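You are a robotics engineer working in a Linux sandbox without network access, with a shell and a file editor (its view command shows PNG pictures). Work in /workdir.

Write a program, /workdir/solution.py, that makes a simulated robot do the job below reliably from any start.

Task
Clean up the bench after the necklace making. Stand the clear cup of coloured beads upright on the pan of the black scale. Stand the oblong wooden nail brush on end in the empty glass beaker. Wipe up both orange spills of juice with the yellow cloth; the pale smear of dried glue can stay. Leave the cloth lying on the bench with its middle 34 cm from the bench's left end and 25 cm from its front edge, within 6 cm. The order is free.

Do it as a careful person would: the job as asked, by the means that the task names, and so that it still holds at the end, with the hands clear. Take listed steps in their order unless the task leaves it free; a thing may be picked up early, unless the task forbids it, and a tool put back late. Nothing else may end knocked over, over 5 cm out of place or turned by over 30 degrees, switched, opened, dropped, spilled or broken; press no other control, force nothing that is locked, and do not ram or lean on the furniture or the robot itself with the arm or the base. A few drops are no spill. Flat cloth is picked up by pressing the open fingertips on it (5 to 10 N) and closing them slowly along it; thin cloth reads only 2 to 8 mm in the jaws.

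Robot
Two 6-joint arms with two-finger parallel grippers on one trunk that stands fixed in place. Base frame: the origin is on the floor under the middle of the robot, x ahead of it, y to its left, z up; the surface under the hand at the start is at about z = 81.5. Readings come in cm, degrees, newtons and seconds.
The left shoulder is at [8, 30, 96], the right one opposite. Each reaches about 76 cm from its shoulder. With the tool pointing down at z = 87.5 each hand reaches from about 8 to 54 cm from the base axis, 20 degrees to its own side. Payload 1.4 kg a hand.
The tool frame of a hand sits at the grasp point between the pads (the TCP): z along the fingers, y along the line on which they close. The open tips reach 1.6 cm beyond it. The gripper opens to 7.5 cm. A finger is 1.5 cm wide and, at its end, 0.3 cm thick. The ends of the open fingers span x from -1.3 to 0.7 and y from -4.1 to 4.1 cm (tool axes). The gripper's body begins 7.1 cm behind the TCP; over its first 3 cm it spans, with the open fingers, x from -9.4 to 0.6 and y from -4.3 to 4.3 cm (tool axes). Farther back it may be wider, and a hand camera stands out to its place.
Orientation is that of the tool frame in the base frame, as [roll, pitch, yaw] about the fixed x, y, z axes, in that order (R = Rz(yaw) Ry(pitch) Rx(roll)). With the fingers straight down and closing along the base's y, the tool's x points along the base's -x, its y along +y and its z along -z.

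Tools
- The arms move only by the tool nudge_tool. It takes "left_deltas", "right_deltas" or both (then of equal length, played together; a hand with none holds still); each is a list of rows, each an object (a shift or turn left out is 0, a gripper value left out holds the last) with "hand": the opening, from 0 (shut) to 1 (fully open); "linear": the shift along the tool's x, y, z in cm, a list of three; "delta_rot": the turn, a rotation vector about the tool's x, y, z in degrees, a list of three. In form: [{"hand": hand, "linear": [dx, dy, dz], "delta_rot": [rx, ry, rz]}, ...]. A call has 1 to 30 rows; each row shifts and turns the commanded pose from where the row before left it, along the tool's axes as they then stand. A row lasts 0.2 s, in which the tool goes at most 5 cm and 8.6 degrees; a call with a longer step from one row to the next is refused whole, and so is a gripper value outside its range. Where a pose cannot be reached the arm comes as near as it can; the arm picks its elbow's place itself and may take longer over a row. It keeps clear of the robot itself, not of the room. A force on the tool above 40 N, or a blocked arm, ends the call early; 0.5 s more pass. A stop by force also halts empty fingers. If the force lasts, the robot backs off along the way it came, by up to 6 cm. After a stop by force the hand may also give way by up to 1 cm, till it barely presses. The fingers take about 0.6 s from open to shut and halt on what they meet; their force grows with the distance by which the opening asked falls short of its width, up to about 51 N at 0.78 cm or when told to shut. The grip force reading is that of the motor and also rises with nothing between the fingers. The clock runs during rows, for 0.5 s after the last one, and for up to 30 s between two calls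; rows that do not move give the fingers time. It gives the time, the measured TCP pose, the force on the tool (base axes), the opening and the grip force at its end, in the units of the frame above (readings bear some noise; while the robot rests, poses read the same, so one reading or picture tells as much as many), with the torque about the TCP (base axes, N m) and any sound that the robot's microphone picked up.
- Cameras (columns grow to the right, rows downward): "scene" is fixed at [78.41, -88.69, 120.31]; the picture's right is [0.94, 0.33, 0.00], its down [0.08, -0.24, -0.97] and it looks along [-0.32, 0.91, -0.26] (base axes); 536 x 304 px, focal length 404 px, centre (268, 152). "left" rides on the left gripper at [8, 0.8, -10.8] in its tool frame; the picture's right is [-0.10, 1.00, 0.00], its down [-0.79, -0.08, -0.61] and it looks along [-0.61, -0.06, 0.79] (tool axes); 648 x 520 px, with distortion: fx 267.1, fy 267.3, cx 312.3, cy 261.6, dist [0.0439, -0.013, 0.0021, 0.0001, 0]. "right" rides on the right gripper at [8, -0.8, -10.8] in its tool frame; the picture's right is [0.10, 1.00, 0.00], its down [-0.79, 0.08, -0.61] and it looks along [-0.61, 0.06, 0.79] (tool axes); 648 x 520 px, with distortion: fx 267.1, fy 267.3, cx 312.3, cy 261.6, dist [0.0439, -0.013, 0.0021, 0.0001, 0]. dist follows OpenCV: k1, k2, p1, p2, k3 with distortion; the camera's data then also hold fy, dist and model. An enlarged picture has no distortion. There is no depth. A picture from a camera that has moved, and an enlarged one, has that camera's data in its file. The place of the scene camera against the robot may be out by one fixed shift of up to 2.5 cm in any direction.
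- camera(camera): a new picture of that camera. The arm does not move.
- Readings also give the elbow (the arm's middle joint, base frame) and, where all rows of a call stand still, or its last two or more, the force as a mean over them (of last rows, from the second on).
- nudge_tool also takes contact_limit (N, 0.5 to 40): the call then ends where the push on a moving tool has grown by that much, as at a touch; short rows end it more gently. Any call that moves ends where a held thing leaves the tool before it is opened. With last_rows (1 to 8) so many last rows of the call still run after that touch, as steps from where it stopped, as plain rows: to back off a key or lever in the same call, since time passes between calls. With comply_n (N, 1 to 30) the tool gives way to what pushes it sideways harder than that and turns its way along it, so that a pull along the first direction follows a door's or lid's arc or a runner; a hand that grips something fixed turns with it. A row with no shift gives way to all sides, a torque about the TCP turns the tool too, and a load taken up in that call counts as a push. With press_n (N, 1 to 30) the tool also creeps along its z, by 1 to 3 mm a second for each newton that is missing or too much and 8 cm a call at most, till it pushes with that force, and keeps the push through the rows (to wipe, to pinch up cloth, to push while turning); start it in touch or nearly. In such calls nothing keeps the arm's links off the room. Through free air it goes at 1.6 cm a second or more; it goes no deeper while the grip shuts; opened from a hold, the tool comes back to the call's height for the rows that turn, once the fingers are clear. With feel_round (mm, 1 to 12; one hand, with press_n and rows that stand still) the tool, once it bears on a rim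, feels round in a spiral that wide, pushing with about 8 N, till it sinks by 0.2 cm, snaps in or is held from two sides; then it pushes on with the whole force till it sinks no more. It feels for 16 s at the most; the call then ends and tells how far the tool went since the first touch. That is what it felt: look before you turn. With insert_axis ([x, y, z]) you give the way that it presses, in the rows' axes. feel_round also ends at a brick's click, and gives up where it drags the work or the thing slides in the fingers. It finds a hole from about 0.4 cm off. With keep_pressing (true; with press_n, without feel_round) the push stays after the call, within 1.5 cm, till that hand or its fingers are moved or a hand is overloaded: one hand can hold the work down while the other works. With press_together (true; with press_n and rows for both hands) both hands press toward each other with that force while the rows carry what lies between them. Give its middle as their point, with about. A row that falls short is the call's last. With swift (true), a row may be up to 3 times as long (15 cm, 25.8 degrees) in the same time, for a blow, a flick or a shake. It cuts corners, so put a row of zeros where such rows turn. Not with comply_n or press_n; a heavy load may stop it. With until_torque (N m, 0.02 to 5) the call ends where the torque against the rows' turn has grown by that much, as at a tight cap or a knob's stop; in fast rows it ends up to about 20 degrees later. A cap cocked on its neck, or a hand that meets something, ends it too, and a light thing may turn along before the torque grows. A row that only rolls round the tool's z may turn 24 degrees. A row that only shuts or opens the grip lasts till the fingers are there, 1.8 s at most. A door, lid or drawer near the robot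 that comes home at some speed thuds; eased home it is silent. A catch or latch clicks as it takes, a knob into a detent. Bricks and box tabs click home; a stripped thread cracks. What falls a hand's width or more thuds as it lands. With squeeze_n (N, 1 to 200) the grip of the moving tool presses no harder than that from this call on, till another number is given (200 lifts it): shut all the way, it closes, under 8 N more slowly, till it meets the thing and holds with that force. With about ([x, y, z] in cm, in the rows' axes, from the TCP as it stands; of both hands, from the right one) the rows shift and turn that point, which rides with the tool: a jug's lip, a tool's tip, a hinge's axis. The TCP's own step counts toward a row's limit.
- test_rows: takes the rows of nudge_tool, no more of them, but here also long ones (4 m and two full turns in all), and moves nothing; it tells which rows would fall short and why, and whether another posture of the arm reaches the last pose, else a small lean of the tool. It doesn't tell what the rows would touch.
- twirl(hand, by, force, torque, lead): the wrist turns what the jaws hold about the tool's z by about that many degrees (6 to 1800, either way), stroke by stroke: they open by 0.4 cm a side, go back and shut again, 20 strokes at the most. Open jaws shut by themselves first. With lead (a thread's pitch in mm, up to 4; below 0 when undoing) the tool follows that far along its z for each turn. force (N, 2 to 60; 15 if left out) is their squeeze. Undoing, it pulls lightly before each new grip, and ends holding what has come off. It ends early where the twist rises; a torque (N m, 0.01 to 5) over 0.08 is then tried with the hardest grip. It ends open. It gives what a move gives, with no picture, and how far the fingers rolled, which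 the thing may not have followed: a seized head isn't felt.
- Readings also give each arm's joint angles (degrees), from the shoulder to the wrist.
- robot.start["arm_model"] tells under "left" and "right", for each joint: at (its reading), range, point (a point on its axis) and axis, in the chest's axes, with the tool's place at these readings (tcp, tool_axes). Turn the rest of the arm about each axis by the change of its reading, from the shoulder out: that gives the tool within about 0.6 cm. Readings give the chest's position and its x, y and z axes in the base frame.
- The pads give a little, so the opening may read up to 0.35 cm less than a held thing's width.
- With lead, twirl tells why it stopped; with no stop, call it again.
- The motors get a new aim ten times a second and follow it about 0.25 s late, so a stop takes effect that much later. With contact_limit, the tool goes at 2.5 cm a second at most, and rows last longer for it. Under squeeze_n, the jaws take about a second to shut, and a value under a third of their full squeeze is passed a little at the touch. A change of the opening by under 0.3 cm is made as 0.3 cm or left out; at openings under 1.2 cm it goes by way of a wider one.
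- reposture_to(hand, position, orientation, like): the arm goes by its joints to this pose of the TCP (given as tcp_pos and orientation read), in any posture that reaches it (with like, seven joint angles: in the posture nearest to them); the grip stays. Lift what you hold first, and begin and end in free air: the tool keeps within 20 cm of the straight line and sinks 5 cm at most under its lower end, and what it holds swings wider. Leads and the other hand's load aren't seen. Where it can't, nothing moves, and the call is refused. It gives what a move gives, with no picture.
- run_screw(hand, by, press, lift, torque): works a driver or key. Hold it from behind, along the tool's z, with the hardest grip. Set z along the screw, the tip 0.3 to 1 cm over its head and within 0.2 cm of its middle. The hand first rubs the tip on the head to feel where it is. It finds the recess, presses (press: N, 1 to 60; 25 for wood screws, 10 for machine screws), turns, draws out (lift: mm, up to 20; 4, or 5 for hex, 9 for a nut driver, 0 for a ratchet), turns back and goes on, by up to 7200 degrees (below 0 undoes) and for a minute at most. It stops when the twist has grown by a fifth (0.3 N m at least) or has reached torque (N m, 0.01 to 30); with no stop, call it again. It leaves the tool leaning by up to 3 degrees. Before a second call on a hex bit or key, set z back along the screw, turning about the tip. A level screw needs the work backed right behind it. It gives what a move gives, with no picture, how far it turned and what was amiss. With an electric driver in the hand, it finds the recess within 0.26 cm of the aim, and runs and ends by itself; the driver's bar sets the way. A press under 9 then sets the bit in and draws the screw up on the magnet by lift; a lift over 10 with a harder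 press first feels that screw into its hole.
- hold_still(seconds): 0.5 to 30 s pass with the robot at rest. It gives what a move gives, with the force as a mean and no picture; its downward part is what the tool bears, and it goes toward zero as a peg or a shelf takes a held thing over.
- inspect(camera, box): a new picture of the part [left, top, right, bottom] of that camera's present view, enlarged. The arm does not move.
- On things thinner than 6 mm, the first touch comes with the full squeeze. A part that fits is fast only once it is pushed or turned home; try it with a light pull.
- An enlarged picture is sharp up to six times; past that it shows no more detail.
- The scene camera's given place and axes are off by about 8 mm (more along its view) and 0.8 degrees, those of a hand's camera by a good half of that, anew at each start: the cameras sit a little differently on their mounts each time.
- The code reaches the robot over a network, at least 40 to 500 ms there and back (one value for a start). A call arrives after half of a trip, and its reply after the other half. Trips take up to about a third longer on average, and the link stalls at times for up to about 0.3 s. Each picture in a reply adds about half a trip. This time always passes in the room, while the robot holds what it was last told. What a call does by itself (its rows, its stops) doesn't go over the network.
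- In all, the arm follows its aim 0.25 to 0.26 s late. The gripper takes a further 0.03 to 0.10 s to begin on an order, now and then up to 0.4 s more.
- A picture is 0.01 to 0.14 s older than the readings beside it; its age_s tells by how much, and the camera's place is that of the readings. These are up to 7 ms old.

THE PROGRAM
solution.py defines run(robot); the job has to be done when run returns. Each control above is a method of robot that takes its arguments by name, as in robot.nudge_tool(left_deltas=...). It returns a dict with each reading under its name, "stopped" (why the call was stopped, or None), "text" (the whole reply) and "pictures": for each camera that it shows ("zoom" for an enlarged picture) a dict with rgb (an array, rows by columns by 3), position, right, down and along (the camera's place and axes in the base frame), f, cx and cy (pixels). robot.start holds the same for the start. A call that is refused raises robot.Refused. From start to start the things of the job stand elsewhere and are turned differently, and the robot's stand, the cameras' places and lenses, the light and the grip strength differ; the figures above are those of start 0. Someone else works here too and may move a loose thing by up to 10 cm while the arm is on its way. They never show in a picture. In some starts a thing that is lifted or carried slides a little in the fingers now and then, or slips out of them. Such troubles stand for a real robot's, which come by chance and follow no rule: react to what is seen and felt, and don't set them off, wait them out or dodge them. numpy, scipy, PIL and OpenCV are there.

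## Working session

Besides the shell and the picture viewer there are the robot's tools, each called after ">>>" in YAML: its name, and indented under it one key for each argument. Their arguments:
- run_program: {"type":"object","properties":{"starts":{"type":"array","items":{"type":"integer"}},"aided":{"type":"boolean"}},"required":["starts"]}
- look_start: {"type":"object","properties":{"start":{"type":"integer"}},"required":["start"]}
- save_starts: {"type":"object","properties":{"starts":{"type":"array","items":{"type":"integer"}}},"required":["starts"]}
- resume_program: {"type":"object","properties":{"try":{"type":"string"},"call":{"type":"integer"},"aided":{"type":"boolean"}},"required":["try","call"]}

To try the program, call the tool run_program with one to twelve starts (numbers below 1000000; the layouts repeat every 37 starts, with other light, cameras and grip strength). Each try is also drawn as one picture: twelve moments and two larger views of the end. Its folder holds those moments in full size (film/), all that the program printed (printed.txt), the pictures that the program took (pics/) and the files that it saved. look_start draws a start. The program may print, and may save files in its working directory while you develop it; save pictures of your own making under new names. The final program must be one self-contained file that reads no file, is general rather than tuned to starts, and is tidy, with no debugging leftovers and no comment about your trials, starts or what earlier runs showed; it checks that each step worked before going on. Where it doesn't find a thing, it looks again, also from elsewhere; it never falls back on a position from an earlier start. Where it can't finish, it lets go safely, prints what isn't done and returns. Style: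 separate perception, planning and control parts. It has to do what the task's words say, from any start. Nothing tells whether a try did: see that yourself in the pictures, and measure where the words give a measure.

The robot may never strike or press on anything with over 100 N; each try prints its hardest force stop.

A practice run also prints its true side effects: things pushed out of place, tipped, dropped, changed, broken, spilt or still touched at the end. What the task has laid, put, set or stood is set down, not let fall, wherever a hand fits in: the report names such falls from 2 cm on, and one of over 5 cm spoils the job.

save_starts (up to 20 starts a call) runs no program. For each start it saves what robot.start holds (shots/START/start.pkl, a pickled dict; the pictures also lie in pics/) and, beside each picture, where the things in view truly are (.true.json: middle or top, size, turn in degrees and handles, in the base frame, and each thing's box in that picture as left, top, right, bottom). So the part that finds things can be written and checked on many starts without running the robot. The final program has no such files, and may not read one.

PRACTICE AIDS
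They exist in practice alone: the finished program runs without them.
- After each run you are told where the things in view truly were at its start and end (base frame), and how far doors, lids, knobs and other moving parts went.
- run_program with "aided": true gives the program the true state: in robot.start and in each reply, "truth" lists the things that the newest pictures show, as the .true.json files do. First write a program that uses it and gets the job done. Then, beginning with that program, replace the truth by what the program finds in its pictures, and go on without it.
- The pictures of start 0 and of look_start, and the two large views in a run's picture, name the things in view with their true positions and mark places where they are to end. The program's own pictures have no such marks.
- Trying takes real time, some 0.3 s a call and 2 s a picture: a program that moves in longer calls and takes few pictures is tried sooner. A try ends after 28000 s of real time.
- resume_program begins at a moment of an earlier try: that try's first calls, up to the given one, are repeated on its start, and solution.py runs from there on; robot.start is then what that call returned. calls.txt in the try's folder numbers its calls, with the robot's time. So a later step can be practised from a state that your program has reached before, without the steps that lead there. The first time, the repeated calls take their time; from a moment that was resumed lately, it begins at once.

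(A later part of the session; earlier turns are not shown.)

```bash
cd /workdir && cat src/p2b_finders.py
```

```text
# ======================================================================================
# Perception: finding the things
# ======================================================================================

def band(value, low, high, soft):
    return ramp(value, low - soft, low) * ramp(value, high + soft, high)


def is_bench(view):
    return ramp(view.saturation, 0.16, 0.10) * ramp(view.value, 0.5, 0.65)


def is_orange(view):
    """The colour shared by the juice and the wooden things."""
    return band(view.hue, 16, 32, 5) * ramp(view.saturation, 0.16, 0.34) * ramp(view.value, 0.1, 0.25)


def is_juice(view):
    """Plywood and dried glue are yellower than this."""
    return is_orange(view) * ramp(view.hue, 34.5, 31.5)


def is_cloth(view):
    """Yellow where it is dry, and a deeper orange than the juice where it is wet."""
    return np.maximum(band(view.hue, 37, 52, 5) * ramp(view.saturation, 0.35, 0.55),
                      band(view.hue, 24, 40, 4) * ramp(view.saturation, 0.55, 0.65))


def is_black(view):
    return ramp(view.value, 0.72, 0.52) * ramp(view.saturation * view.value, 0.16, 0.10)


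def is_bead(hue):
    def feature(view):
        return (band((view.hue - hue + 180) % 360, 167, 193, 8)
                * ramp(view.saturation, 0.17, 0.33) * ramp(view.value, 0.1, 0.2))
    return feature


def log_value(view):
    return np.log(view.value + 0.1)


def is_dark_line(view):
    return (ramp(cv2.morphologyEx(log_value(view), cv2.MORPH_BLACKHAT, disc(4)), 0.12, 0.45)
            * ramp(cv2.blur(view.saturation * view.value, (7, 7)), 0.3, 0.15))


def top_view(views, feature, grid, z):
    """A feature's mean over the views at the height z, near views counting more, and its weight."""
    points = grid.points(z)
    total, weight = np.zeros((2, *grid.shape), np.float32)
    for view in views:
        pixels = view.project(points)
        share = sample(view.free, pixels) * 900 / np.sum((points - view.camera.p) ** 2, axis=-1)
        total += share * sample(feature(view), pixels)
        weight += share
    return total / (weight + 1e-3), weight


def local_mean(image, kernel):
    kernel = kernel.astype(np.float32)
    return cv2.filter2D(image, -1, kernel / kernel.sum(), borderType=cv2.BORDER_CONSTANT)


def peaks(score, grid, z, count, apart):
    """The places of the highest scores, with their cells, best first."""
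    score, points = score.copy(), grid.points(z)
    for _ in range(count):
        cell = np.unravel_index(score.argmax(), score.shape)
        yield points[cell], cell
        score[level_distance(points, points[cell]) < apart] = -np.inf


def rectangles(image, grid, length, width, count):
    """Where a rectangle best fills the image's bright parts: (x, y, heading) and the score."""
    headings, scores = np.arange(0, 180, 10), []
    for angle in headings:
        local = np.abs(grid.offsets(0.6 * length + 3) @ rot(Z, angle)[:2, :2])
        beyond = np.maximum(local[..., 0] - length / 2, local[..., 1] - width / 2)
        scores.append(local_mean(image, beyond < -0.2)
                      - 0.6 * local_mean(image, (beyond > 0.8) & (beyond < 2.2)))
    best, which = np.max(scores, axis=0), np.argmax(scores, axis=0)
    return [(np.array([*point[:2], headings[which[cell]]]), best[cell])
            for point, cell in peaks(best, grid, 0, count, width)]


def circle(radius, z=0.0, count=36):
    return radius * heading(np.arange(count) * 360 / count) + z * Z


def rounded_block(length, width, bottom, top, corner, edge):
    """Surface points of a block with rounded upright corners and rounded top and bottom edges."""
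    around = heading(np.arange(16) * 22.5 + 11.25)
    centres = np.sign(around) * [length / 2 - corner, width / 2 - corner, 0]
    levels = [(edge, bottom), (0.3 * edge, bottom + 0.3 * edge), (0, bottom + edge),
              (0, top - edge), (0.3 * edge, top - 0.3 * edge), (edge, top)]
    return np.concatenate([centres + (corner - inset) * around + z * Z for inset, z in levels])


def falling_edge(profile):
    return profile[:, :-6] - profile[:, 6:]


def any_edge(profile):
    return 4 * np.abs(falling_edge(profile))


def dark_line(profile):
    wide = np.pad(profile, ((0, 0), (5, 5)), mode="edge")
    return 2.5 * (np.minimum(wide[:, :-16], wide[:, 16:]) - wide[:, 8:-8])


OUTLINE_SAMPLES = 80


def fit_outline(view, parts, guess, spread, feature, response):
    """Moves convex parts till their outlines lie on the edges in a picture.

    `parts(values)` gives their points. Returns the values, the share of the outline in view that
    found an edge, and the share of it that was in view.
    """
    image, values = feature(view), np.array(guess, float)
    for reach in (1.1, 0.7, 0.45, 0.3):
        matches = [match_outline(view, image, points, reach, response) for points in parts(values)]
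        weights = np.concatenate([match[-1] for match in matches])
        if weights.sum() < 8:
            return values, 0.0, 0.0

        def errors(trial):
            return np.concatenate([np.sum((view.project(blend @ points) - targets) * normals, axis=1)
                                   for points, (blend, targets, normals, _) in zip(parts(trial), matches)])

        noise = 0.6 + 4 * reach
        values = least_squares(lambda trial: np.append(
            weights * np.arcsinh(errors(trial) / noise * 2), (trial - guess) / spread),
            values, x_scale=spread, max_nfev=8).x
    found = weights * (np.abs(errors(values)) < 2.0)
    return values, found.mean(), len(found) / OUTLINE_SAMPLES / len(matches)


def match_outline(view, image, points, reach, response):
    """For spots along a convex part's outline, the strongest edge within `reach` cm across it."""
    pixels = view.project(points)
    hull = cv2.convexHull(pixels.astype(np.float32), returnPoints=False)[:, 0]
    sides = pixels[np.roll(hull, -1)] - pixels[hull]
    run = np.append(0, np.cumsum(np.linalg.norm(sides, axis=1) + 1e-6))
    position = np.interp(np.linspace(0, run[-1], OUTLINE_SAMPLES, endpoint=False), run,
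                         np.arange(len(run)))
    side, part = position.astype(int), (position % 1)[:, None]
    pick = np.eye(len(points))
    blend = (1 - part) * pick[hull[side]] + part * pick[np.roll(hull, -1)[side]]
    spots, normals = view.project(blend @ points), unit(sides[side, ::-1] * [1, -1] + 1e-9)
    width = max(reach * view.matrix[0, 0] / np.linalg.norm(points.mean(axis=0) - view.camera.p), 2.5)
    steps = np.arange(-int(2 * width) - 3, int(2 * width) + 4) / 2
    across = spots[:, None] + steps[:, None] * normals[:, None]
    strength = response(sample(image, across))
    best = (strength * np.exp(-0.5 * (steps[3:-3] / width) ** 2)).argmax(axis=1)
    targets = spots + steps[3 + best, None] * normals
    weights = ramp(strength[np.arange(len(best)), best], 0.1, 0.4)
    seen = sample(view.free, across).min(axis=1) > 0.5
    return blend[seen], targets[seen], normals[seen], weights[seen]


def on_bench(values):
    """The pose of a thing from x, y, heading and, if given, a rise over the bench's given height."""
    rise = values[3] if len(values) > 3 else 0.0
    return Pose(at_height(values, BENCH_Z + rise), rot(Z, values[2]))


def clearest(views, point, reach, count=3):
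    """The views that show the surroundings of a point largest and least hidden."""
    around = point + np.concatenate([circle(reach, count=12), circle(reach / 2, count=6)])
    return sorted(views, key=lambda view: -view.sees(around).mean() ** 3
                  / np.linalg.norm(point - view.camera.p))[:count]


def find_bench(views, grid):
    """The x of the bench's front edge and the y of its left end."""
    bare, weight = top_view(views, is_bench, grid, BENCH_Z)
    seen = (weight > 0.05).astype(np.float32)

    def step(rows, axis, sense):
        profile = (bare * seen)[rows].sum(axis=1 - axis) / (seen[rows].sum(axis=1 - axis) + 5)
        known = seen[rows].sum(axis=1 - axis) > 10
        cells = int(3 / grid.cell)
        ahead = np.convolve(profile, np.repeat([sense, -sense], cells) / cells, "same")
        ahead *= np.convolve(known, np.ones(2 * cells), "same") == 2 * cells
        strong = np.flatnonzero(ahead > max(0.35, 0.6 * ahead.max()))
        if not len(strong):
            return None
        outermost = strong[0] if sense > 0 else strong[-1]
        near = np.arange(len(ahead))[max(outermost - cells, 0):outermost + cells]
        return near[ahead[near].argmax()] - 0.5

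    front = step(slice(None), 0, 1)
    if front is None:
        return None
    left = step(slice(int(front + 1 / grid.cell), int(front + 30 / grid.cell)), 1, -1)
    return None if left is None else grid.place([front, left], BENCH_Z)


def find_scale(views, grid):
    """The pose of the scale; its x runs along the long side, away from the display."""
    black, _ = top_view(views, is_black, grid, BENCH_Z + SCALE_HEIGHT)
    (guess, score), = rectangles(black, grid, SCALE_LENGTH, SCALE_WIDTH, 1)
    if score < 0.5:
        return None
    body = rounded_block(SCALE_LENGTH, SCALE_WIDTH, 0, SCALE_HEIGHT, 1.5, 0.1)
    ends = [[(sign * x, y, 0) for x in (6.5, 7.5, 8.5, 9.5) for y in (-2, -1, 0, 1, 2)]
            for sign in (1, -1)]
    for view in clearest(views, on_bench(guess).p, 11):
        values, found, seen = fit_outline(view, lambda v: [on_bench(v).apply(body)], guess,
                                          np.array([1.0, 1.0, 6.0]), is_black, falling_edge)
        if found > 0.45 and seen > 0.5:
            ahead, behind = grid.read(black, on_bench(values).apply(ends)).mean(axis=1)
            return on_bench(values + [0, 0, 180 * (ahead < behind)])
    return None


def scale_is_at(view, scale):
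    """Whether each side of the scale that is in view has black within it and none beyond."""
    half, black = np.array([SCALE_LENGTH, SCALE_WIDTH, 0]) / 2, is_black(view)
    for outward in (X, Y, -X, -Y):
        side = half * (outward + np.outer(np.linspace(-0.8, 0.8, 17), np.cross(Z, outward)))
        pairs = scale.apply([side + step * outward + SCALE_HEIGHT * Z for step in (-2, 2)])
        within, beyond = sample(black, view.project(pairs))
        seen = view.sees(pairs).min(axis=0) > 0.5
        if seen.sum() > 5 and np.mean((within - beyond)[seen]) < 0.25:
            return False
    return True


def find_cup(views, grid, floor=BENCH_Z):
    """The middle of the cup's foot: where red, yellow and blue beads lie side by side."""
    level = floor + 0.7 * BEAD_LEVEL
    within = np.linalg.norm(grid.offsets(3), axis=-1) < 3
    colours = [top_view(views, is_bead(hue), grid, level)[0] for hue in (0, 48, 220)]
    score = np.cbrt(np.prod([local_mean(c, within).clip(0, 0.12) for c in colours], axis=0))
    (point, cell), = peaks(score, grid, level, 1, 0)
    if score[cell] < 0.055:
        return None
    points = grid.points(level)
    for _ in range(3):
        weight = np.sum(colours, axis=0) * (level_distance(points, point) < 4)
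        point = np.tensordot(weight, points, 2) / weight.sum()
    rim = circle(CUP_RIM_RADIUS - 0.07, CUP_HEIGHT)
    wall = np.concatenate([circle(CUP_FOOT_RADIUS, 0.1), rim])
    values, _, _ = fit_outline(
        clearest(views, point + 3 * Z, 4)[0],
        lambda v: [at_height(v, floor) + part for part in (wall, rim)],
        point[:2], np.array([0.3, 0.3]), log_value, any_edge)
    return at_height(values, floor)


BEAKER_RIM = circle(BEAKER_RADIUS - 0.03)


def find_beaker(views, grid, cup=None):
    """The middle of the beaker's dark rim. Its height is judged from its size in the picture."""
    beside = np.abs(np.linalg.norm(grid.offsets(5.5), axis=-1) - BEAKER_RADIUS)
    for z in BENCH_Z + BEAKER_HEIGHT + np.array([0, 1.2, -1.2]):
        dark = cv2.dilate(top_view(views, is_dark_line, grid, z)[0], disc(0.4 / grid.cell))
        score = local_mean(dark, beside < 0.25) - local_mean(dark, np.abs(beside - 1.4) < 0.3)
        if cup is not None:
            score[level_distance(grid.points(z), cup) < 4] = 0
        for point, _ in peaks(score, grid, z, 3, 2):
            for view in clearest(views, point, 4):
                middle, found, seen = fit_outline(view, lambda v: [v + BEAKER_RIM], point,
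                                                  np.array([1.0, 1.0, 0.25]), log_value, dark_line)
                if found > 0.4 and seen > 0.6 and np.linalg.norm(middle - point) < 2:
                    return middle
    return None


def beaker_is_at(view, beaker):
    """Whether the part of the rim that should be in view shows as a dark line."""
    *_, found = match_outline(view, log_value(view), beaker + BEAKER_RIM, 0.6, dark_line)
    print("rim share", found.mean(), len(found))
    return len(found) < 6 or found.mean() > 0.5


def shows_wood_in(views, beaker):
    """Whether the views agree that the end of something wooden stands within the beaker's rim."""
    grid = Grid.around(beaker, BEAKER_RADIUS, 0.2)
    wood, _ = top_view(clearest(views, beaker, 4, 4), is_orange, grid, beaker[2] - 0.8)
    end = local_mean(wood, np.linalg.norm(grid.offsets(0.8), axis=-1) < 0.8)
    print("wood in beaker", end[level_distance(grid.points(0), beaker) < BEAKER_RADIUS - 0.7].max())
    return end[level_distance(grid.points(0), beaker) < BEAKER_RADIUS - 0.7].max() > 0.7


BRUSH_WOOD = rounded_block(BRUSH_LENGTH, BRUSH_WIDTH, BRUSH_HEIGHT / 2 - BRUSH_BLOCK,
                           BRUSH_HEIGHT / 2, 0.9, 0.4)
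BRUSH_BODY = rounded_block(BRUSH_LENGTH, BRUSH_WIDTH, -BRUSH_HEIGHT / 2, BRUSH_HEIGHT / 2, 0.9, 0.4)


def find_brush(views, grid):
    """The pose of the lying brush: its middle, with x along it and z out of its wooden back."""
    def lying(values, roll):
        return on_bench(values).times(Pose(BRUSH_HEIGHT / 2 * Z, rot(X, roll)))

    wood, _ = top_view(views, is_orange, grid, BENCH_Z + 2.2)
    guesses = [(guess, view) for guess, score in rectangles(wood, grid, BRUSH_LENGTH, BRUSH_WIDTH, 3)
               if score > 0.3 for view in clearest(views, lying(guess, 0).p, 6, 2)]
    best, best_share = None, 0.55
    for roll in (0, 90, -90, 180):
        for guess, view in guesses:
            values, found, seen = fit_outline(
                view, lambda v: [lying(v, roll).apply(BRUSH_WOOD)], np.append(guess, 0),
                np.array([1.0, 1.0, 15.0, 0.15]), is_orange, falling_edge)
            share = found * min(seen / 0.7, 1) - 0.1 * (roll != 0)
            if share > best_share and abs(values[3]) < 1.2:
                best, best_share = lying(values[:3], roll), share
        if best_share > 0.75:
            break
    return best


def find_held_brush(view, expected, wood):
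    """The pose in the tool frame that fits the points `wood`, near the expected one, or None."""
    def held(values):
        return Pose(expected.p + values[:3],
                    Rotation.from_rotvec(values[3:], degrees=True).as_matrix() @ expected.R)

    fits = [fit_outline(view, lambda v: [view.tool.apply(held(v).apply(wood))],
                        np.append(rot(Y, swing) @ expected.p - expected.p + slide * expected.R[:, 0],
                                  swing * Y),
                        np.array([0.5, 0.1, 0.5, 0.7, 5.0, 0.7]), is_orange, falling_edge)
            for swing in (0, -12, 12) for slide in (0, 1)]
    shares = [found * min(seen / 0.4, 1) for _, found, seen in fits]
    first = next(i for i, share in enumerate(shares) if share > max(shares) - 0.04)
    return held(fits[first][0]) if shares[first] > 0.55 else None


def without(feature, parts):
    """The feature with the given convex parts blanked out."""
    return lambda view: feature(view) * (1 - view.silhouette(parts, 3))


def find_stamp(views, grid, brush_parts):
    """The pose of the stamp: the one other thing that shows wood high up from every side."""
    other_wood, z = without(is_orange, brush_parts), BENCH_Z + STAMP_HEIGHT - 1.5
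    score = np.mean([local_mean(top_view(views, other_wood, grid, level)[0],
                                np.linalg.norm(grid.offsets(radius), axis=-1) < radius)
                     for level, radius in ((z, 1.6), (z - 1.5, 1.1), (z - 3, 0.7))], axis=0)
    (knob, cell), = peaks(score, grid, z, 1, 0)
    if score[cell] < 0.7:
        return None
    near = Grid.around(knob, 8, 0.25)
    foot = cv2.erode(top_view(views, other_wood, near, BENCH_Z + STAMP_FOOT[2])[0], disc(1))
    headings = np.arange(0, 180, 15)
    spots = np.array([(x, y, 0) for x in (-2.6, -2, 2, 2.6) for y in (-0.8, 0, 0.8)])
    cover = [near.read(foot, knob + spots @ rot(Z, angle).T).mean() for angle in headings]
    return on_bench([*knob[:2], headings[np.argmax(cover)]])


def patches(mask, grid):
    """The connected patches of a mask in a top view, as arrays of points, largest first."""
    count, labels = cv2.connectedComponents(mask.astype(np.uint8))
    return sorted((grid.place(np.argwhere(labels == k), BENCH_Z) for k in range(1, count)),
                  key=len, reverse=True)


def find_spills(views, grid, wooden_parts):
    """The points of the two orange puddles. Unlike wood, they blur in a top view above the bench."""
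    low, high = (top_view(views, without(is_juice, wooden_parts), grid, BENCH_Z + z)[0] for z in (0, 2.5))
    flat = local_mean(low ** 3 - high ** 3, np.linalg.norm(grid.offsets(5), axis=-1) < 5)
    wide = cv2.morphologyEx((low > 0.55).astype(np.uint8), cv2.MORPH_OPEN, disc(1.3 / grid.cell))
    spills = sorted((patch for patch in patches(wide, grid) if 7 < len(patch) * grid.cell ** 2 < 45),
                    key=lambda patch: -grid.read(flat, patch).mean())
    print("puddles", [(patch.mean(0)[:2], round(len(patch) * grid.cell ** 2), round(float(grid.read(flat, patch).mean()), 3)) for patch in spills])
    return np.concatenate(spills[:2]) if len(spills) >= 2 else None


def find_cloth(views, grid):
    """The points of the bench that the cloth covers."""
    cloth = (top_view(views, is_cloth, grid, BENCH_Z + 0.4)[0] > 0.5).astype(np.uint8)
    found = patches(cv2.morphologyEx(cloth, cv2.MORPH_CLOSE, disc(0.7 / grid.cell)), grid)
    return found[0] if found and len(found[0]) * grid.cell ** 2 > 60 else None


def find_juice(view, grid, cloth, earlier):
    """The points that show juice, and those of `earlier` that the cloth or anything else hides."""
    points = grid.points(BENCH_Z)
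    juice, weight = top_view([view], is_juice, grid, BENCH_Z)
    bare = (weight > 0.05) & (cKDTree(cloth).query(points, distance_upper_bound=1.2)[0] > 1.2)
    hidden = grid.read(bare.astype(np.float32), earlier) < 0.5
    return np.concatenate([points[bare & (juice > 0.4)], earlier[hidden]])
```

```bash
cd /workdir && cat src/p3_planning.py
```

```text
# ======================================================================================
# Planning: obstacles, routes and grasps
# ======================================================================================

@dataclass
class Prism:
    """An upright obstacle: a rectangle widened by `radius`."""

    pose: Pose
    top: float
    radius: float = 0.0
    half: tuple = (0.0, 0.0)

    def distance(self, points):
        """Negative for points within it."""
        def from_corner(a, b):
            return np.hypot(np.maximum(a, 0), np.maximum(b, 0)) + np.minimum(np.maximum(a, b), 0)

        local = np.abs(self.pose.local(points)[..., :2]) - self.half
        return from_corner(from_corner(local[..., 0], local[..., 1]) - self.radius, points[..., 2] - self.top)


def upright(point):
    return Pose(np.asarray(point, float), np.eye(3))


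CUP_TAPER = (CUP_RIM_RADIUS - CUP_FOOT_RADIUS) / CUP_HEIGHT
ROBOT_PLATE = Prism(upright([0, 0, 0]), 88.7, half=(15.6, 45))
BENCH_TOP = Prism(upright([0, 0, 0]), BENCH_Z, half=(100, 150))
ANYTHING_ON_BENCH = Prism(upright([0, 0, 0]), BENCH_Z + BEAKER_HEIGHT + 1, half=(100, 150))
CLOTH_CELL, JUICE_CELL = 0.3, 0.15   # the spacing of the points that stand for them
LAST_DROPS = 0.4                     # square cm of juice that count as wiped
CLOTH_TOLERANCE = 3.5


@dataclass
class Scene:
    """What is known of the bench. A thing is None while its place is unknown."""

    corner: np.ndarray = None   # front left corner of the bench top
    scale: Pose = None
    cup: np.ndarray = None      # middle of its foot
    beaker: np.ndarray = None   # middle of its rim
    brush: Pose = None          # while it lies on the bench
    brush_in_beaker: bool = False
    stamp: Pose = None
    cloth: np.ndarray = None    # points that it covers
    spills: np.ndarray = None   # points that the puddles covered at first
    juice: np.ndarray = None    # points that have not been seen clean since
    bare: cKDTree = None        # points of the bench with nothing on them

    def obstacles(self, *ignore):
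        found = {"plate": ROBOT_PLATE, "bench": BENCH_TOP}
        if self.scale is not None:
            found["scale"] = Prism(self.scale, BENCH_Z + SCALE_HEIGHT + 0.2,
                                   half=(SCALE_LENGTH / 2, SCALE_WIDTH / 2))
        if self.cup is not None:
            found["cup"] = Prism(upright(self.cup), self.cup[2] + CUP_HEIGHT, CUP_RIM_RADIUS)
        if self.beaker is not None:
            found["beaker"] = Prism(upright(self.beaker), self.beaker[2] + 0.6, BEAKER_RADIUS)
        if self.brush is not None:
            found["brush"] = Prism(on_bench([*self.brush.p[:2], bearing(self.brush.R[:, 0])]),
                                   BENCH_Z + BRUSH_WIDTH, half=(BRUSH_LENGTH / 2, BRUSH_WIDTH / 2))
        if self.stamp is not None:
            found["stamp foot"] = Prism(self.stamp, BENCH_Z + STAMP_FOOT[2],
                                        half=np.array(STAMP_FOOT[:2]) / 2)
            found["stamp knob"] = Prism(self.stamp, BENCH_Z + STAMP_HEIGHT, STAMP_KNOB_RADIUS)
        return [prism for name, prism in found.items() if name not in ignore]

    def brush_parts(self):
        if self.brush_in_beaker:
            return [self.beaker + np.concatenate([circle(BEAKER_RADIUS, z) for z in (0.6, -BEAKER_HEIGHT)])]
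        return [] if self.brush is None else [self.brush.apply(BRUSH_BODY)]

    def cup_parts(self):
        return [] if self.cup is None else [self.cup + CUP_POINTS]

    def stamp_parts(self):
        if self.stamp is None:
            return []
        half = np.array(STAMP_FOOT) * [0.5, 0.5, 0] + 0.4
        return [self.stamp.apply(box_corners(-half, half + STAMP_FOOT[2] * Z)),
                self.stamp.apply(box_corners((-2, -2, 0), (2, 2, STAMP_HEIGHT + 0.4)))]

    def cloth_goal(self):
        return self.corner + [CLOTH_FROM_FRONT, -CLOTH_FROM_LEFT, 0]

    def cup_is_on_pan(self):
        if self.scale is None or self.cup is None:
            return False
        offset = self.scale.local(self.cup)[:2] - [PAN_OFFSET, 0]
        return np.abs(offset).max() < PAN_WIDTH / 2 - CUP_FOOT_RADIUS

    def juice_is_gone(self):
        return self.juice is not None and len(self.juice) * JUICE_CELL ** 2 < LAST_DROPS

    def cloth_is_in_place(self):
        return (self.cloth is not None
                and level_distance(self.cloth.mean(axis=0), self.cloth_goal()) < CLOTH_TOLERANCE)


def hand_spheres(opening):
    """Spheres (x, y, z, radius) in the tool frame that stand for the fingers, body and camera."""
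    spheres = [(8.7, 0, -11.8, 2.7), (4.5, 0, -12, 1.6), (1, 0, -12, 1.6), (-4.4, 0, -12.5, 3.2)]
    spheres += [(x, y, z, 0.3) for x in np.linspace(-9.2, 0.5, 5) for y in (-4.1, -2, 0, 2, 4.1)
                for z in (-6.5, -9.8)]
    for z in (1.6, 1.0, 0.4, -0.2, -0.8, -1.4, -2.0, -2.8, -3.7, -4.8, -6.5):
        back = np.interp(-z, (-1.6, 2, 3.7, 4.8), (-0.7, -3.9, -6.5, -9.6))
        thick = np.interp(-z, (-1.6, 1, 4.8), (0.3, 0.8, 2.3))
        spheres += [(x, side * (opening / 2 + out), z, 0) for x in np.linspace(0.55, back, 5)
                    for side in (-1, 1) for out in (0, thick)]
    return np.array(spheres, float)


def clearance(model, q, opening, obstacles, load=None):
    """For each posture, the gap from the arm, with the points `load` in its hand, to each obstacle."""
    elbow, joint, wrist, tcp, axes = model.chain(q + model.offset)
    local = hand_spheres(opening)
    if load is not None:
        local = np.concatenate([local, np.insert(load, 3, 0, axis=1)])
    points = model.drift + np.concatenate(
        [tcp[:, None] + local[:, :3] @ axes.transpose(0, 2, 1),
         np.stack([wrist, joint, (2 * joint + elbow) / 3], axis=1)], axis=1)
    columns = [Prism(upright(model.base), 102, 6.0), Prism(upright(model.base * [1, -1, 1]), 126, 8.0)]
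    gaps = np.stack([obstacle.distance(points) for obstacle in obstacles + columns], axis=1)
    return (gaps - np.append(local[:, 3], [4.0, 4.0, 3.5])).min(axis=2)


def comfort(model, poses, opening, obstacles, load=None, gap=1.0):
    """How well the arm takes each pose of a stack: below 0 not at all, 1 well, 1.5 at the most."""
    q = model.joints_for(poses)
    score = np.minimum((model.slack(q) - 2) / 8, 1.5)
    for part in np.array_split(np.flatnonzero(score > 0), 1 + len(q) // 400):
        room = clearance(model, q[part], opening, obstacles, load).min(axis=1)
        score[part] = np.minimum(score[part], room / gap - 0.1)
    return score


def choices(*options):
    """Every combination of the options, as one flat array for each."""
    return [column.ravel() for column in np.meshgrid(*options, indexing="ij")]


def joint_line(a, b, step=3.0):
    return np.linspace(a, b, int(np.abs(b - a).max() / step) + 2)


def straight_line(model, a, b):
    """The joints along a straight move of the tool."""
    return np.array([model.joints_for(pose) for pose in [a] + a.line_to(b, 1.0, 3.0)])


def is_clear(model, path, ends, opening, obstacles, load):
    """Whether a path keeps its distance. Near its given ends it may be as close as they are."""
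    if model.slack(path).min() < min(0.5, model.slack(ends).min() - 0.1):
        return False
    at_ends = clearance(model, ends, opening, obstacles, load)
    away = np.linalg.norm(model.true_pose(path).p[:, None] - model.true_pose(ends).p, axis=-1)
    needed = np.minimum((at_ends - 0.3 + 0.12 * away[..., None]).min(axis=1), 1.8)
    return bool((clearance(model, path, opening, obstacles, load) >= needed).all())


def plan_route(model, start, goal, opening, obstacles, load=None):
    """Legs of joint postures from start to goal, by way of higher postures where needed."""
    ends = np.array([start, goal])
    nodes = list(ends)
    for q in ends:
        nodes += [model.joints_for(model.true_pose(q).shifted(lift * Z)) for lift in (4, 8, 12)]
        nodes += [np.array([q[0], *high, 90, q[5] / 2]) for high in ((5, 85, 80), (15, 65, 72))]
    nodes = [q for i, q in enumerate(nodes) if i < 2 or model.slack(q) > 2]
    queue, done = [(0.0, [0])], set()
    while queue:
        cost, trail = heapq.heappop(queue)
        legs = [joint_line(nodes[a], nodes[b]) for a, b in zip(trail, trail[1:])]
        if trail[-1] in done or legs and not is_clear(model, legs[-1], ends, opening, obstacles, load):
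            continue
        if trail[-1] == 1:
            return legs
        done.add(trail[-1])
        for i in set(range(len(nodes))) - done:
            effort = np.linalg.norm((nodes[i] - nodes[trail[-1]]) * [1, 1, 1, 0.6, 0.4, 0.2])
            heapq.heappush(queue, (cost + effort + 10, trail + [i]))
    raise Trouble("no free route for the arm")


def plan_level_route(model, start, goal, opening, obstacles, load):
    """Legs between two tool poses that keep the load level: up, across, round obstacles, down."""
    ends = np.array([model.joints_for(start), model.joints_for(goal)])
    aside = unit(np.cross(Z, goal.p - start.p + 1e-3 * X))
    halfway = start.R @ Rotation.from_rotvec(start.turn_to(goal) / 2, degrees=True).as_matrix()
    options = sorted(zip(*choices((1.5, 4, 7, 10), (0, -5, 5, -10, 10, -16, 16), (0.5, 0.2))),
                     key=lambda option: 2 * option[0] + abs(option[1]))
    for lift, detour, share in options:
        z = max(start.p[2], goal.p[2]) + lift
        middle = Pose(at_height(start.p + share * (goal.p - start.p) + detour * aside, z), halfway)
        stops = [start, Pose(at_height(start.p, z), start.R), *[middle] * bool(detour),
                 Pose(at_height(goal.p, z), goal.R), goal]
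        legs = [straight_line(model, a, b) for a, b in zip(stops, stops[1:])]
        if is_clear(model, np.concatenate(legs), ends, opening, obstacles, load):
            return legs
    return None


def plan_look(eyes, points, obstacles):
    """The arm and tool pose whose camera shows most of the points, from near and steeply above.

    `eyes` holds one earlier picture from each open hand, which tells what its camera can see.
    """
    middle, plans = at_height(points.mean(axis=0), BENCH_Z), []
    for eye in eyes:
        turn, tilt, back, height = choices(np.arange(-60, 61, 20), np.arange(-12, 49, 10),
                                           (0, 5, 10, 15, 20), (22, 26, 30, 34))
        yaw = bearing(middle - eye.model.base) + turn
        axes = tool_axes(yaw, tilt)
        poses = Pose(middle - back[:, None] * heading(yaw) + np.outer(height, Z) - axes @ eye.mount.p, axes)
        shown = eye.sees(eye.tool.apply((points - poses.p[:, None]) @ axes)).mean(axis=1)
        score = 6 * shown + 20 * height / (height ** 2 + back ** 2) - np.abs(turn) / 600
        score[comfort(eye.model, poses, FULL_OPENING, obstacles, gap=3) < 0.3] = 0
        plans.append((score.max(), eye.model.side, poses[score.argmax()]))
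    score, side, pose = max(plans, key=lambda plan: plan[0])
    if score < 3:
        raise Trouble("no arm can look at that place")
    return side, pose


@dataclass
class Transfer:
    """How one arm takes a thing and where it puts it. `held` is the thing's pose in the tool frame."""

    side: str
    opening: float
    pick: Pose
    place: Pose
    held: Pose
    score: float


APPROACH = 9.0   # a grasp is neared from this far


def standoff(poses, distance):
    """Away from a grasp: back along fingers that slant from the camera, else straight up."""
    away = np.where(poses.R[..., 2:, 0] < 0, -poses.R[..., 2], Z)
    return poses.shifted(distance * away)


def approach_comfort(model, poses, opening, obstacles, gap):
    return np.min([comfort(model, standoff(poses, back), opening, obstacles, gap=gap)
                   for back in (0, 3, APPROACH)], axis=0)


CUP_POINTS = np.concatenate([circle(CUP_FOOT_RADIUS + CUP_TAPER * z, z, 14)
                             for z in np.linspace(0, CUP_HEIGHT, 4)])


def rim_grasp(wall, tilt):
    """The tool in the cup's frame, pinching its left (+1) or right (-1) wall flat from above."""
    depth, axes = 2.3, tool_axes(0, tilt)
    tips = axes @ np.array([0.5, 0, 1.6]), axes @ np.array([-0.7, 0, 1.6])
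    lowest = np.minimum(tips[0][:, 2], tips[1][:, 2])
    back = tips[0][:, 0] - (lowest + depth - tips[0][:, 2]) * np.tan(np.radians(tilt))
    front = tips[1][:, 0] + depth * np.tan(np.radians(np.maximum(42 - tilt, 0)))
    rim = Pose(np.outer(wall * (CUP_RIM_RADIUS - 0.2), Y) + CUP_HEIGHT * Z,
               rot(X, -wall * np.degrees(np.arctan(CUP_TAPER))))
    return rim.times(Pose(np.outer(-(back + front) / 2, X) - np.outer(lowest + depth, Z), axes))


def plan_cup(models, scene):
    """The best way to pinch the cup's rim and stand it on the pan with one tilt of the hand."""
    opening, plans = 3.8, []
    wall, tilt = choices((-1, 1), np.arange(10, 56, 5.0))
    grasps = rim_grasp(wall, tilt)
    for model in models:
        grasp, turn = choices(np.arange(len(wall)), np.arange(-75, 76, 15.0))
        picks = Pose(scene.cup, rot(Z, bearing(scene.cup - model.base) + turn)).times(grasps[grasp])
        taking = np.minimum(
            approach_comfort(model, picks, opening, scene.obstacles("cup"), 1.5),
            comfort(model, picks.shifted(4 * Z), opening, scene.obstacles("cup"), gap=1.5))
        taking = (taking - np.abs(turn) / 300).reshape(len(wall), -1)
        grasp, turn, short = choices(np.arange(len(wall)), np.arange(-30, 31, 10.0), (0.3, 1.2, 2.0))
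        pan = scene.scale.apply([PAN_OFFSET, 0, SCALE_HEIGHT])
        spots = pan - np.outer(short, heading(bearing(pan - model.base)))
        places = Pose(spots, rot(Z, bearing(pan - model.base) + turn)).times(grasps[grasp])
        putting = np.min([comfort(model, places.shifted(lift * Z), opening, scene.obstacles("cup"))
                          for lift in (0, 4)], axis=0)
        putting = (putting - np.abs(turn) / 300 - short / 3).reshape(len(wall), -1)
        for k in range(len(wall)):
            place = places[k * putting.shape[1] + putting[k].argmax()]
            plans += [Transfer(model.side, opening, picks[k * taking.shape[1] + i], place, grasps[k].inverse(),
                               min(taking[k, i], putting[k].max() + 0.5) - tilt[k] / 100)
                      for i in np.argsort(-taking[k])[:3]
                      if taking[k, i] > 0 and putting[k].max() > -0.5]
    for plan in sorted(plans, key=lambda plan: -plan.score)[:25]:
        model = next(model for model in models if model.side == plan.side)
        if plan_level_route(model, plan.pick.shifted(Z), plan.place.shifted(1.5 * Z), 0.5,
                            scene.obstacles("cup"), plan.held.apply(CUP_POINTS)):
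            return plan
    raise Trouble("no way to carry the cup to the scale")


BRUSH_POINTS = np.concatenate([BRUSH_BODY[:16] * [scale, 1, flip] for scale in (1, 0.4) for flip in (1, -1)])
GRIP_FROM_END, GRIP_ABOVE_MIDDLE = 1.25, 0.9
BRUSH_RELEASE = 4.3   # the opening that lets the brush go inside the beaker


def level_brush(brush, ends):
    """The brush's frame with z up, once as it is (0) and once end for end (1)."""
    return Pose(brush.p, rot(Z, bearing(brush.R[..., 0]) + 180 * np.asarray(ends)))


def end_grasp(tilt):
    """The tool in the brush's frame, on its +x end and slanted towards the other end."""
    return Pose(np.array([BRUSH_LENGTH / 2 - GRIP_FROM_END, 0, GRIP_ABOVE_MIDDLE]), tool_axes(0, -tilt))


def hanging_in_beaker(beaker, yaw, lean, held):
    """The tool's pose when the held brush hangs as deep in the beaker as the fingers allow.

    `lean` is the brush's angle from upright; its middle is in the middle of the beaker.
    """
    down = -held.R[..., 0]
    axes = tool_axes(yaw, np.degrees(np.arctan2(down[..., 0], down[..., 2])) - lean)
    middle = (axes @ held.p[..., None])[..., 0]
    fingers = hand_spheres(BRUSH_RELEASE)[:, :3] @ np.swapaxes(axes, -1, -2)
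    over_rim = np.abs(level_distance(fingers, middle[..., None, :]) - BEAKER_RADIUS) < 0.55
    z = np.maximum(beaker[2] - np.where(over_rim, fingers[..., 2], 1.0).min(axis=-1),
                   beaker[2] - BEAKER_HEIGHT + 0.4 + BRUSH_LENGTH / 2 - middle[..., 2])
    return Pose((beaker - middle) * [1, 1, 0] + z[..., None] * Z, axes)


def hover_over_beaker(place, held, height=BRUSH_LENGTH + 0.5):
    return place.shifted(height * (place.R @ held.R)[..., 0])


def peek_at_beaker(model, beaker, yaw, lean, held):
    """The brush high, slanted and beside the beaker, so that the camera has the whole rim in view."""
    axes = hanging_in_beaker(beaker, yaw, lean + 15, held).R
    beside = beaker + rot(Z, yaw) @ [-3, 7.3 * model.sign, 2.6]
    return Pose(beside - axes @ held.apply(-BRUSH_LENGTH / 2 * X), axes)


def plan_insertion(model, scene, held):
    """The best yaw and lean in which an arm lowers the held brush into the beaker, and its score."""
    turn, lean = choices(np.arange(-90, 91, 7.5), (0.0, 3.0, 6.0, 9.0))
    yaw = bearing(scene.beaker - model.base) + turn
    places = hanging_in_beaker(scene.beaker, yaw, lean, held)
    others = scene.obstacles("brush", "beaker")
    stops = (peek_at_beaker(model, scene.beaker, yaw, lean, held), hover_over_beaker(places, held),
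             places, places.backed(6))
    score = np.min([comfort(model, poses, BRUSH_RELEASE, others, gap=1.5) for poses in stops], axis=0)
    best = np.argmax(np.where(score > 0, score - lean / 12 - np.abs(turn) / 200, score - 9))
    return yaw[best], lean[best], score[best] - lean[best] / 20


def end_grasp_options(models, scene, brushes):
    """For each arm, end and slant: the scores of a stack of brush poses, and how it is done."""
    obstacles = scene.obstacles("brush")
    for model, tilt in [(model, tilt) for model in models for tilt in (30.0, 25.0, 20.0, 15.0)]:
        held = end_grasp(tilt).inverse()
        yaw, lean, putting = plan_insertion(model, scene, held)
        if putting < 0.1:
            continue
        place = hanging_in_beaker(scene.beaker, yaw, lean, held)
        for end, opening in [(end, opening) for end in (0, 1) for opening in (6.2, 5.2)]:
            picks = level_brush(brushes, end).times(end_grasp(tilt))
            taking = np.minimum(approach_comfort(model, picks, opening, obstacles, 0.5),
                                comfort(model, picks.shifted(5 * Z), opening, obstacles, gap=0.5))
            score = np.minimum(np.minimum(taking, putting), 1.1) - 0.15 * (opening < 6) - abs(tilt - 27) / 50
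            yield Transfer(model.side, opening, picks, place, held, score)


def plan_brush(models, scene):
    """The way to take the brush by one end and lower it into the beaker, or None."""
    best = max(end_grasp_options(models, scene, scene.brush[None]),
               key=lambda plan: plan.score[0], default=None)
    if best is None or best.score[0] < 0.35:
        return None
    return Transfer(best.side, best.opening, best.pick[0], best.place, best.held, best.score[0])


def plan_brush_turn(models, scene):
    """The way to lay the brush down anew, so that an arm can then take it by one end."""
    x, y, yaw = choices(np.arange(26, 51, 4.0), np.arange(-42, 63, 4.0), np.arange(0, 180, 22.5))
    spots = Pose(np.stack([x, y, np.full(len(x), scene.brush.p[2])], axis=1), rot(Z, yaw))
    footprint = np.array([(a, b, 0) for a in np.linspace(-6, 6, 7) for b in (-3, 0, 3)])
    corners = spots.p[:, None] + footprint @ spots.R.transpose(0, 2, 1)
    own = (np.abs(level_brush(scene.brush, 0).local(corners)[..., :2]) < [7.5, 5]).all(axis=-1)
    on_top = (corners[..., 0] > scene.corner[0] + 2) & (corners[..., 1] < scene.corner[1] - 2)
    spots = spots[(((scene.bare.query(corners[..., :2])[0] < 0.6) | own) & on_top).all(axis=1)]
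    later = np.max([np.full(len(spots.p), -1.0)]
                   + [plan.score for plan in end_grasp_options(models, scene, spots)], axis=0)
    spots, later = spots[later > 0.4], later[later > 0.4]
    obstacles, plans = scene.obstacles("brush"), []
    for model, end, tilt, opening in [(model, end, tilt, opening) for model in models for end in (0, 1)
                                      for tilt in (0, 15, 30) for opening in (6.2, 5.2)]:
        grasp = Pose(GRIP_ABOVE_MIDDLE * Z, tool_axes(0, tilt))
        pick = level_brush(scene.brush, [end]).times(grasp)
        taking = approach_comfort(model, pick, opening, obstacles, 0.5)[0] - 0.15 * (opening < 6)
        for flip in (0, 1) if taking > 0 and len(later) else ():
            places = level_brush(spots, flip).times(grasp)
            score = (np.minimum(approach_comfort(model, places, 5.2, obstacles, 0.5), later).clip(-9, 1.2)
                     + taking - level_distance(spots.p, scene.brush.p) / 60 - tilt / 200)
            score[model.slack(model.joints_for(places)) < 4] = -9
            plans.append(Transfer(model.side, opening, pick[0], places[score.argmax()],
                                  grasp.inverse(), score.max()))
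    best = max(plans, key=lambda plan: plan.score, default=None)
    if best is None or best.score < -1:
        raise Trouble("no way to take the brush")
    return best


PINCH_OPENING = 5.0


def on_tips(point, axes):
    """The tool with the lowest corner of its fingertips at a point."""
    corners = np.array([(0.55, 0, 1.6), (-0.7, 0, 1.6)]) @ np.swapaxes(axes, -1, -2)
    return Pose(point - corners.mean(axis=-2) * [1, 1, 0] - corners[..., 2:].min(axis=-2) * Z, axes)


def leading_spot(cloth, towards):
    """A spot well within the cloth, on the side from which it is pulled towards a point."""
    around = cKDTree(cloth).query_ball_point(cloth, 3.5, return_length=True)
    within = cloth[around > 0.97 * around.max()]
    middle = cloth.mean(axis=0)
    ahead, aside, _ = ((within - middle) @ rot(Z, bearing(towards - middle))).T
    return within[np.argmax(ahead - np.abs(aside))]


def wiping_way(scene):
    """Fingertip points that pull the cloth to and fro over the juice, then back to its place.

    Spread out, it takes all the juice in one long stroke and is folded over on the way back.
    Once folded, it takes one patch at a time.
    """
    juice, spread = scene.juice, len(scene.cloth) * CLOTH_CELL ** 2 > 350
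    if not spread:
        densest = juice[cKDTree(juice).query_ball_point(juice, 2.0, return_length=True).argmax()]
        juice = juice[level_distance(juice, densest) < 4]
    low, high = juice.min(axis=0), juice.max(axis=0)
    lane = (low[1] + high[1]) / 2
    nearest = max(low[0] - (7.5 if spread else 4.5), scene.corner[0] + 3.5)
    stroke = [np.array([x, lane + 2 * (-1) ** k, BENCH_Z + 0.6])
              for k, x in enumerate(np.arange(max(high[0], nearest + 2) + 1, nearest, -1.7))]
    end, lift = scene.cloth_goal() + (3.5 if spread else 1) * X, (6 if spread else 3) * Z
    back = np.linspace(at_height([stroke[-1][0] + 5, lane], BENCH_Z), end - 5 * X, 4) + lift
    return [leading_spot(scene.cloth, at_height([low[0], lane], BENCH_Z)), *stroke, *back, end + 1.2 * Z]


def laying_way(scene):
    """Fingertip points that pull the cloth's middle to its place."""
    shift = scene.cloth_goal() - scene.cloth.mean(axis=0)
    spot = leading_spot(scene.cloth, scene.cloth_goal())
    return [spot, *np.linspace(spot + Z, spot + shift + unit(shift) + Z, 4)]


def plan_drag(models, scene, way):
    """The arm and tool poses that take the fingertips along a way, from a pinch at its start.

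    The hand's attitude is the cheapest sequence: clear of things, steep, and changing little.
    """
    obstacles = scene.obstacles("bench")
    yaw, tilt = choices(np.arange(-90, 91, 15.0), np.arange(0, 46, 5.0))
    axes = tool_axes(yaw, tilt)
    change = ((yaw[:, None] - yaw) / 25) ** 2 + ((tilt[:, None] - tilt) / 20) ** 2
    plans = []
    for model in models:
        total, trails = tilt / 20 + np.abs(yaw) / 60, np.zeros((len(yaw), 0), int)
        for k, point in enumerate(way):
            poses = on_tips(point, axes)
            ease = (comfort(model, poses, 1.0, obstacles, gap=1.5) if 0 < k < len(way) - 1
                    else approach_comfort(model, poses, PINCH_OPENING, obstacles, 1.5))
            before = (total + change).argmin(axis=1) if k else np.arange(len(yaw))
            total = (total[before] + change[np.arange(len(yaw)), before] + tilt / 300
                     + np.where(ease > 0.1, 2 * np.maximum(1.1 - ease, 0), np.inf))
            trails = np.column_stack([trails[before], np.arange(len(yaw))])
        plans.append((total.min(), model.side,
                      [on_tips(point, axes[i]) for point, i in zip(way, trails[total.argmin()])]))
    cost, side, poses = min(plans, key=lambda plan: plan[0])
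    if not np.isfinite(cost):
        raise Trouble("no arm can pull the cloth that way")
    return side, poses
```

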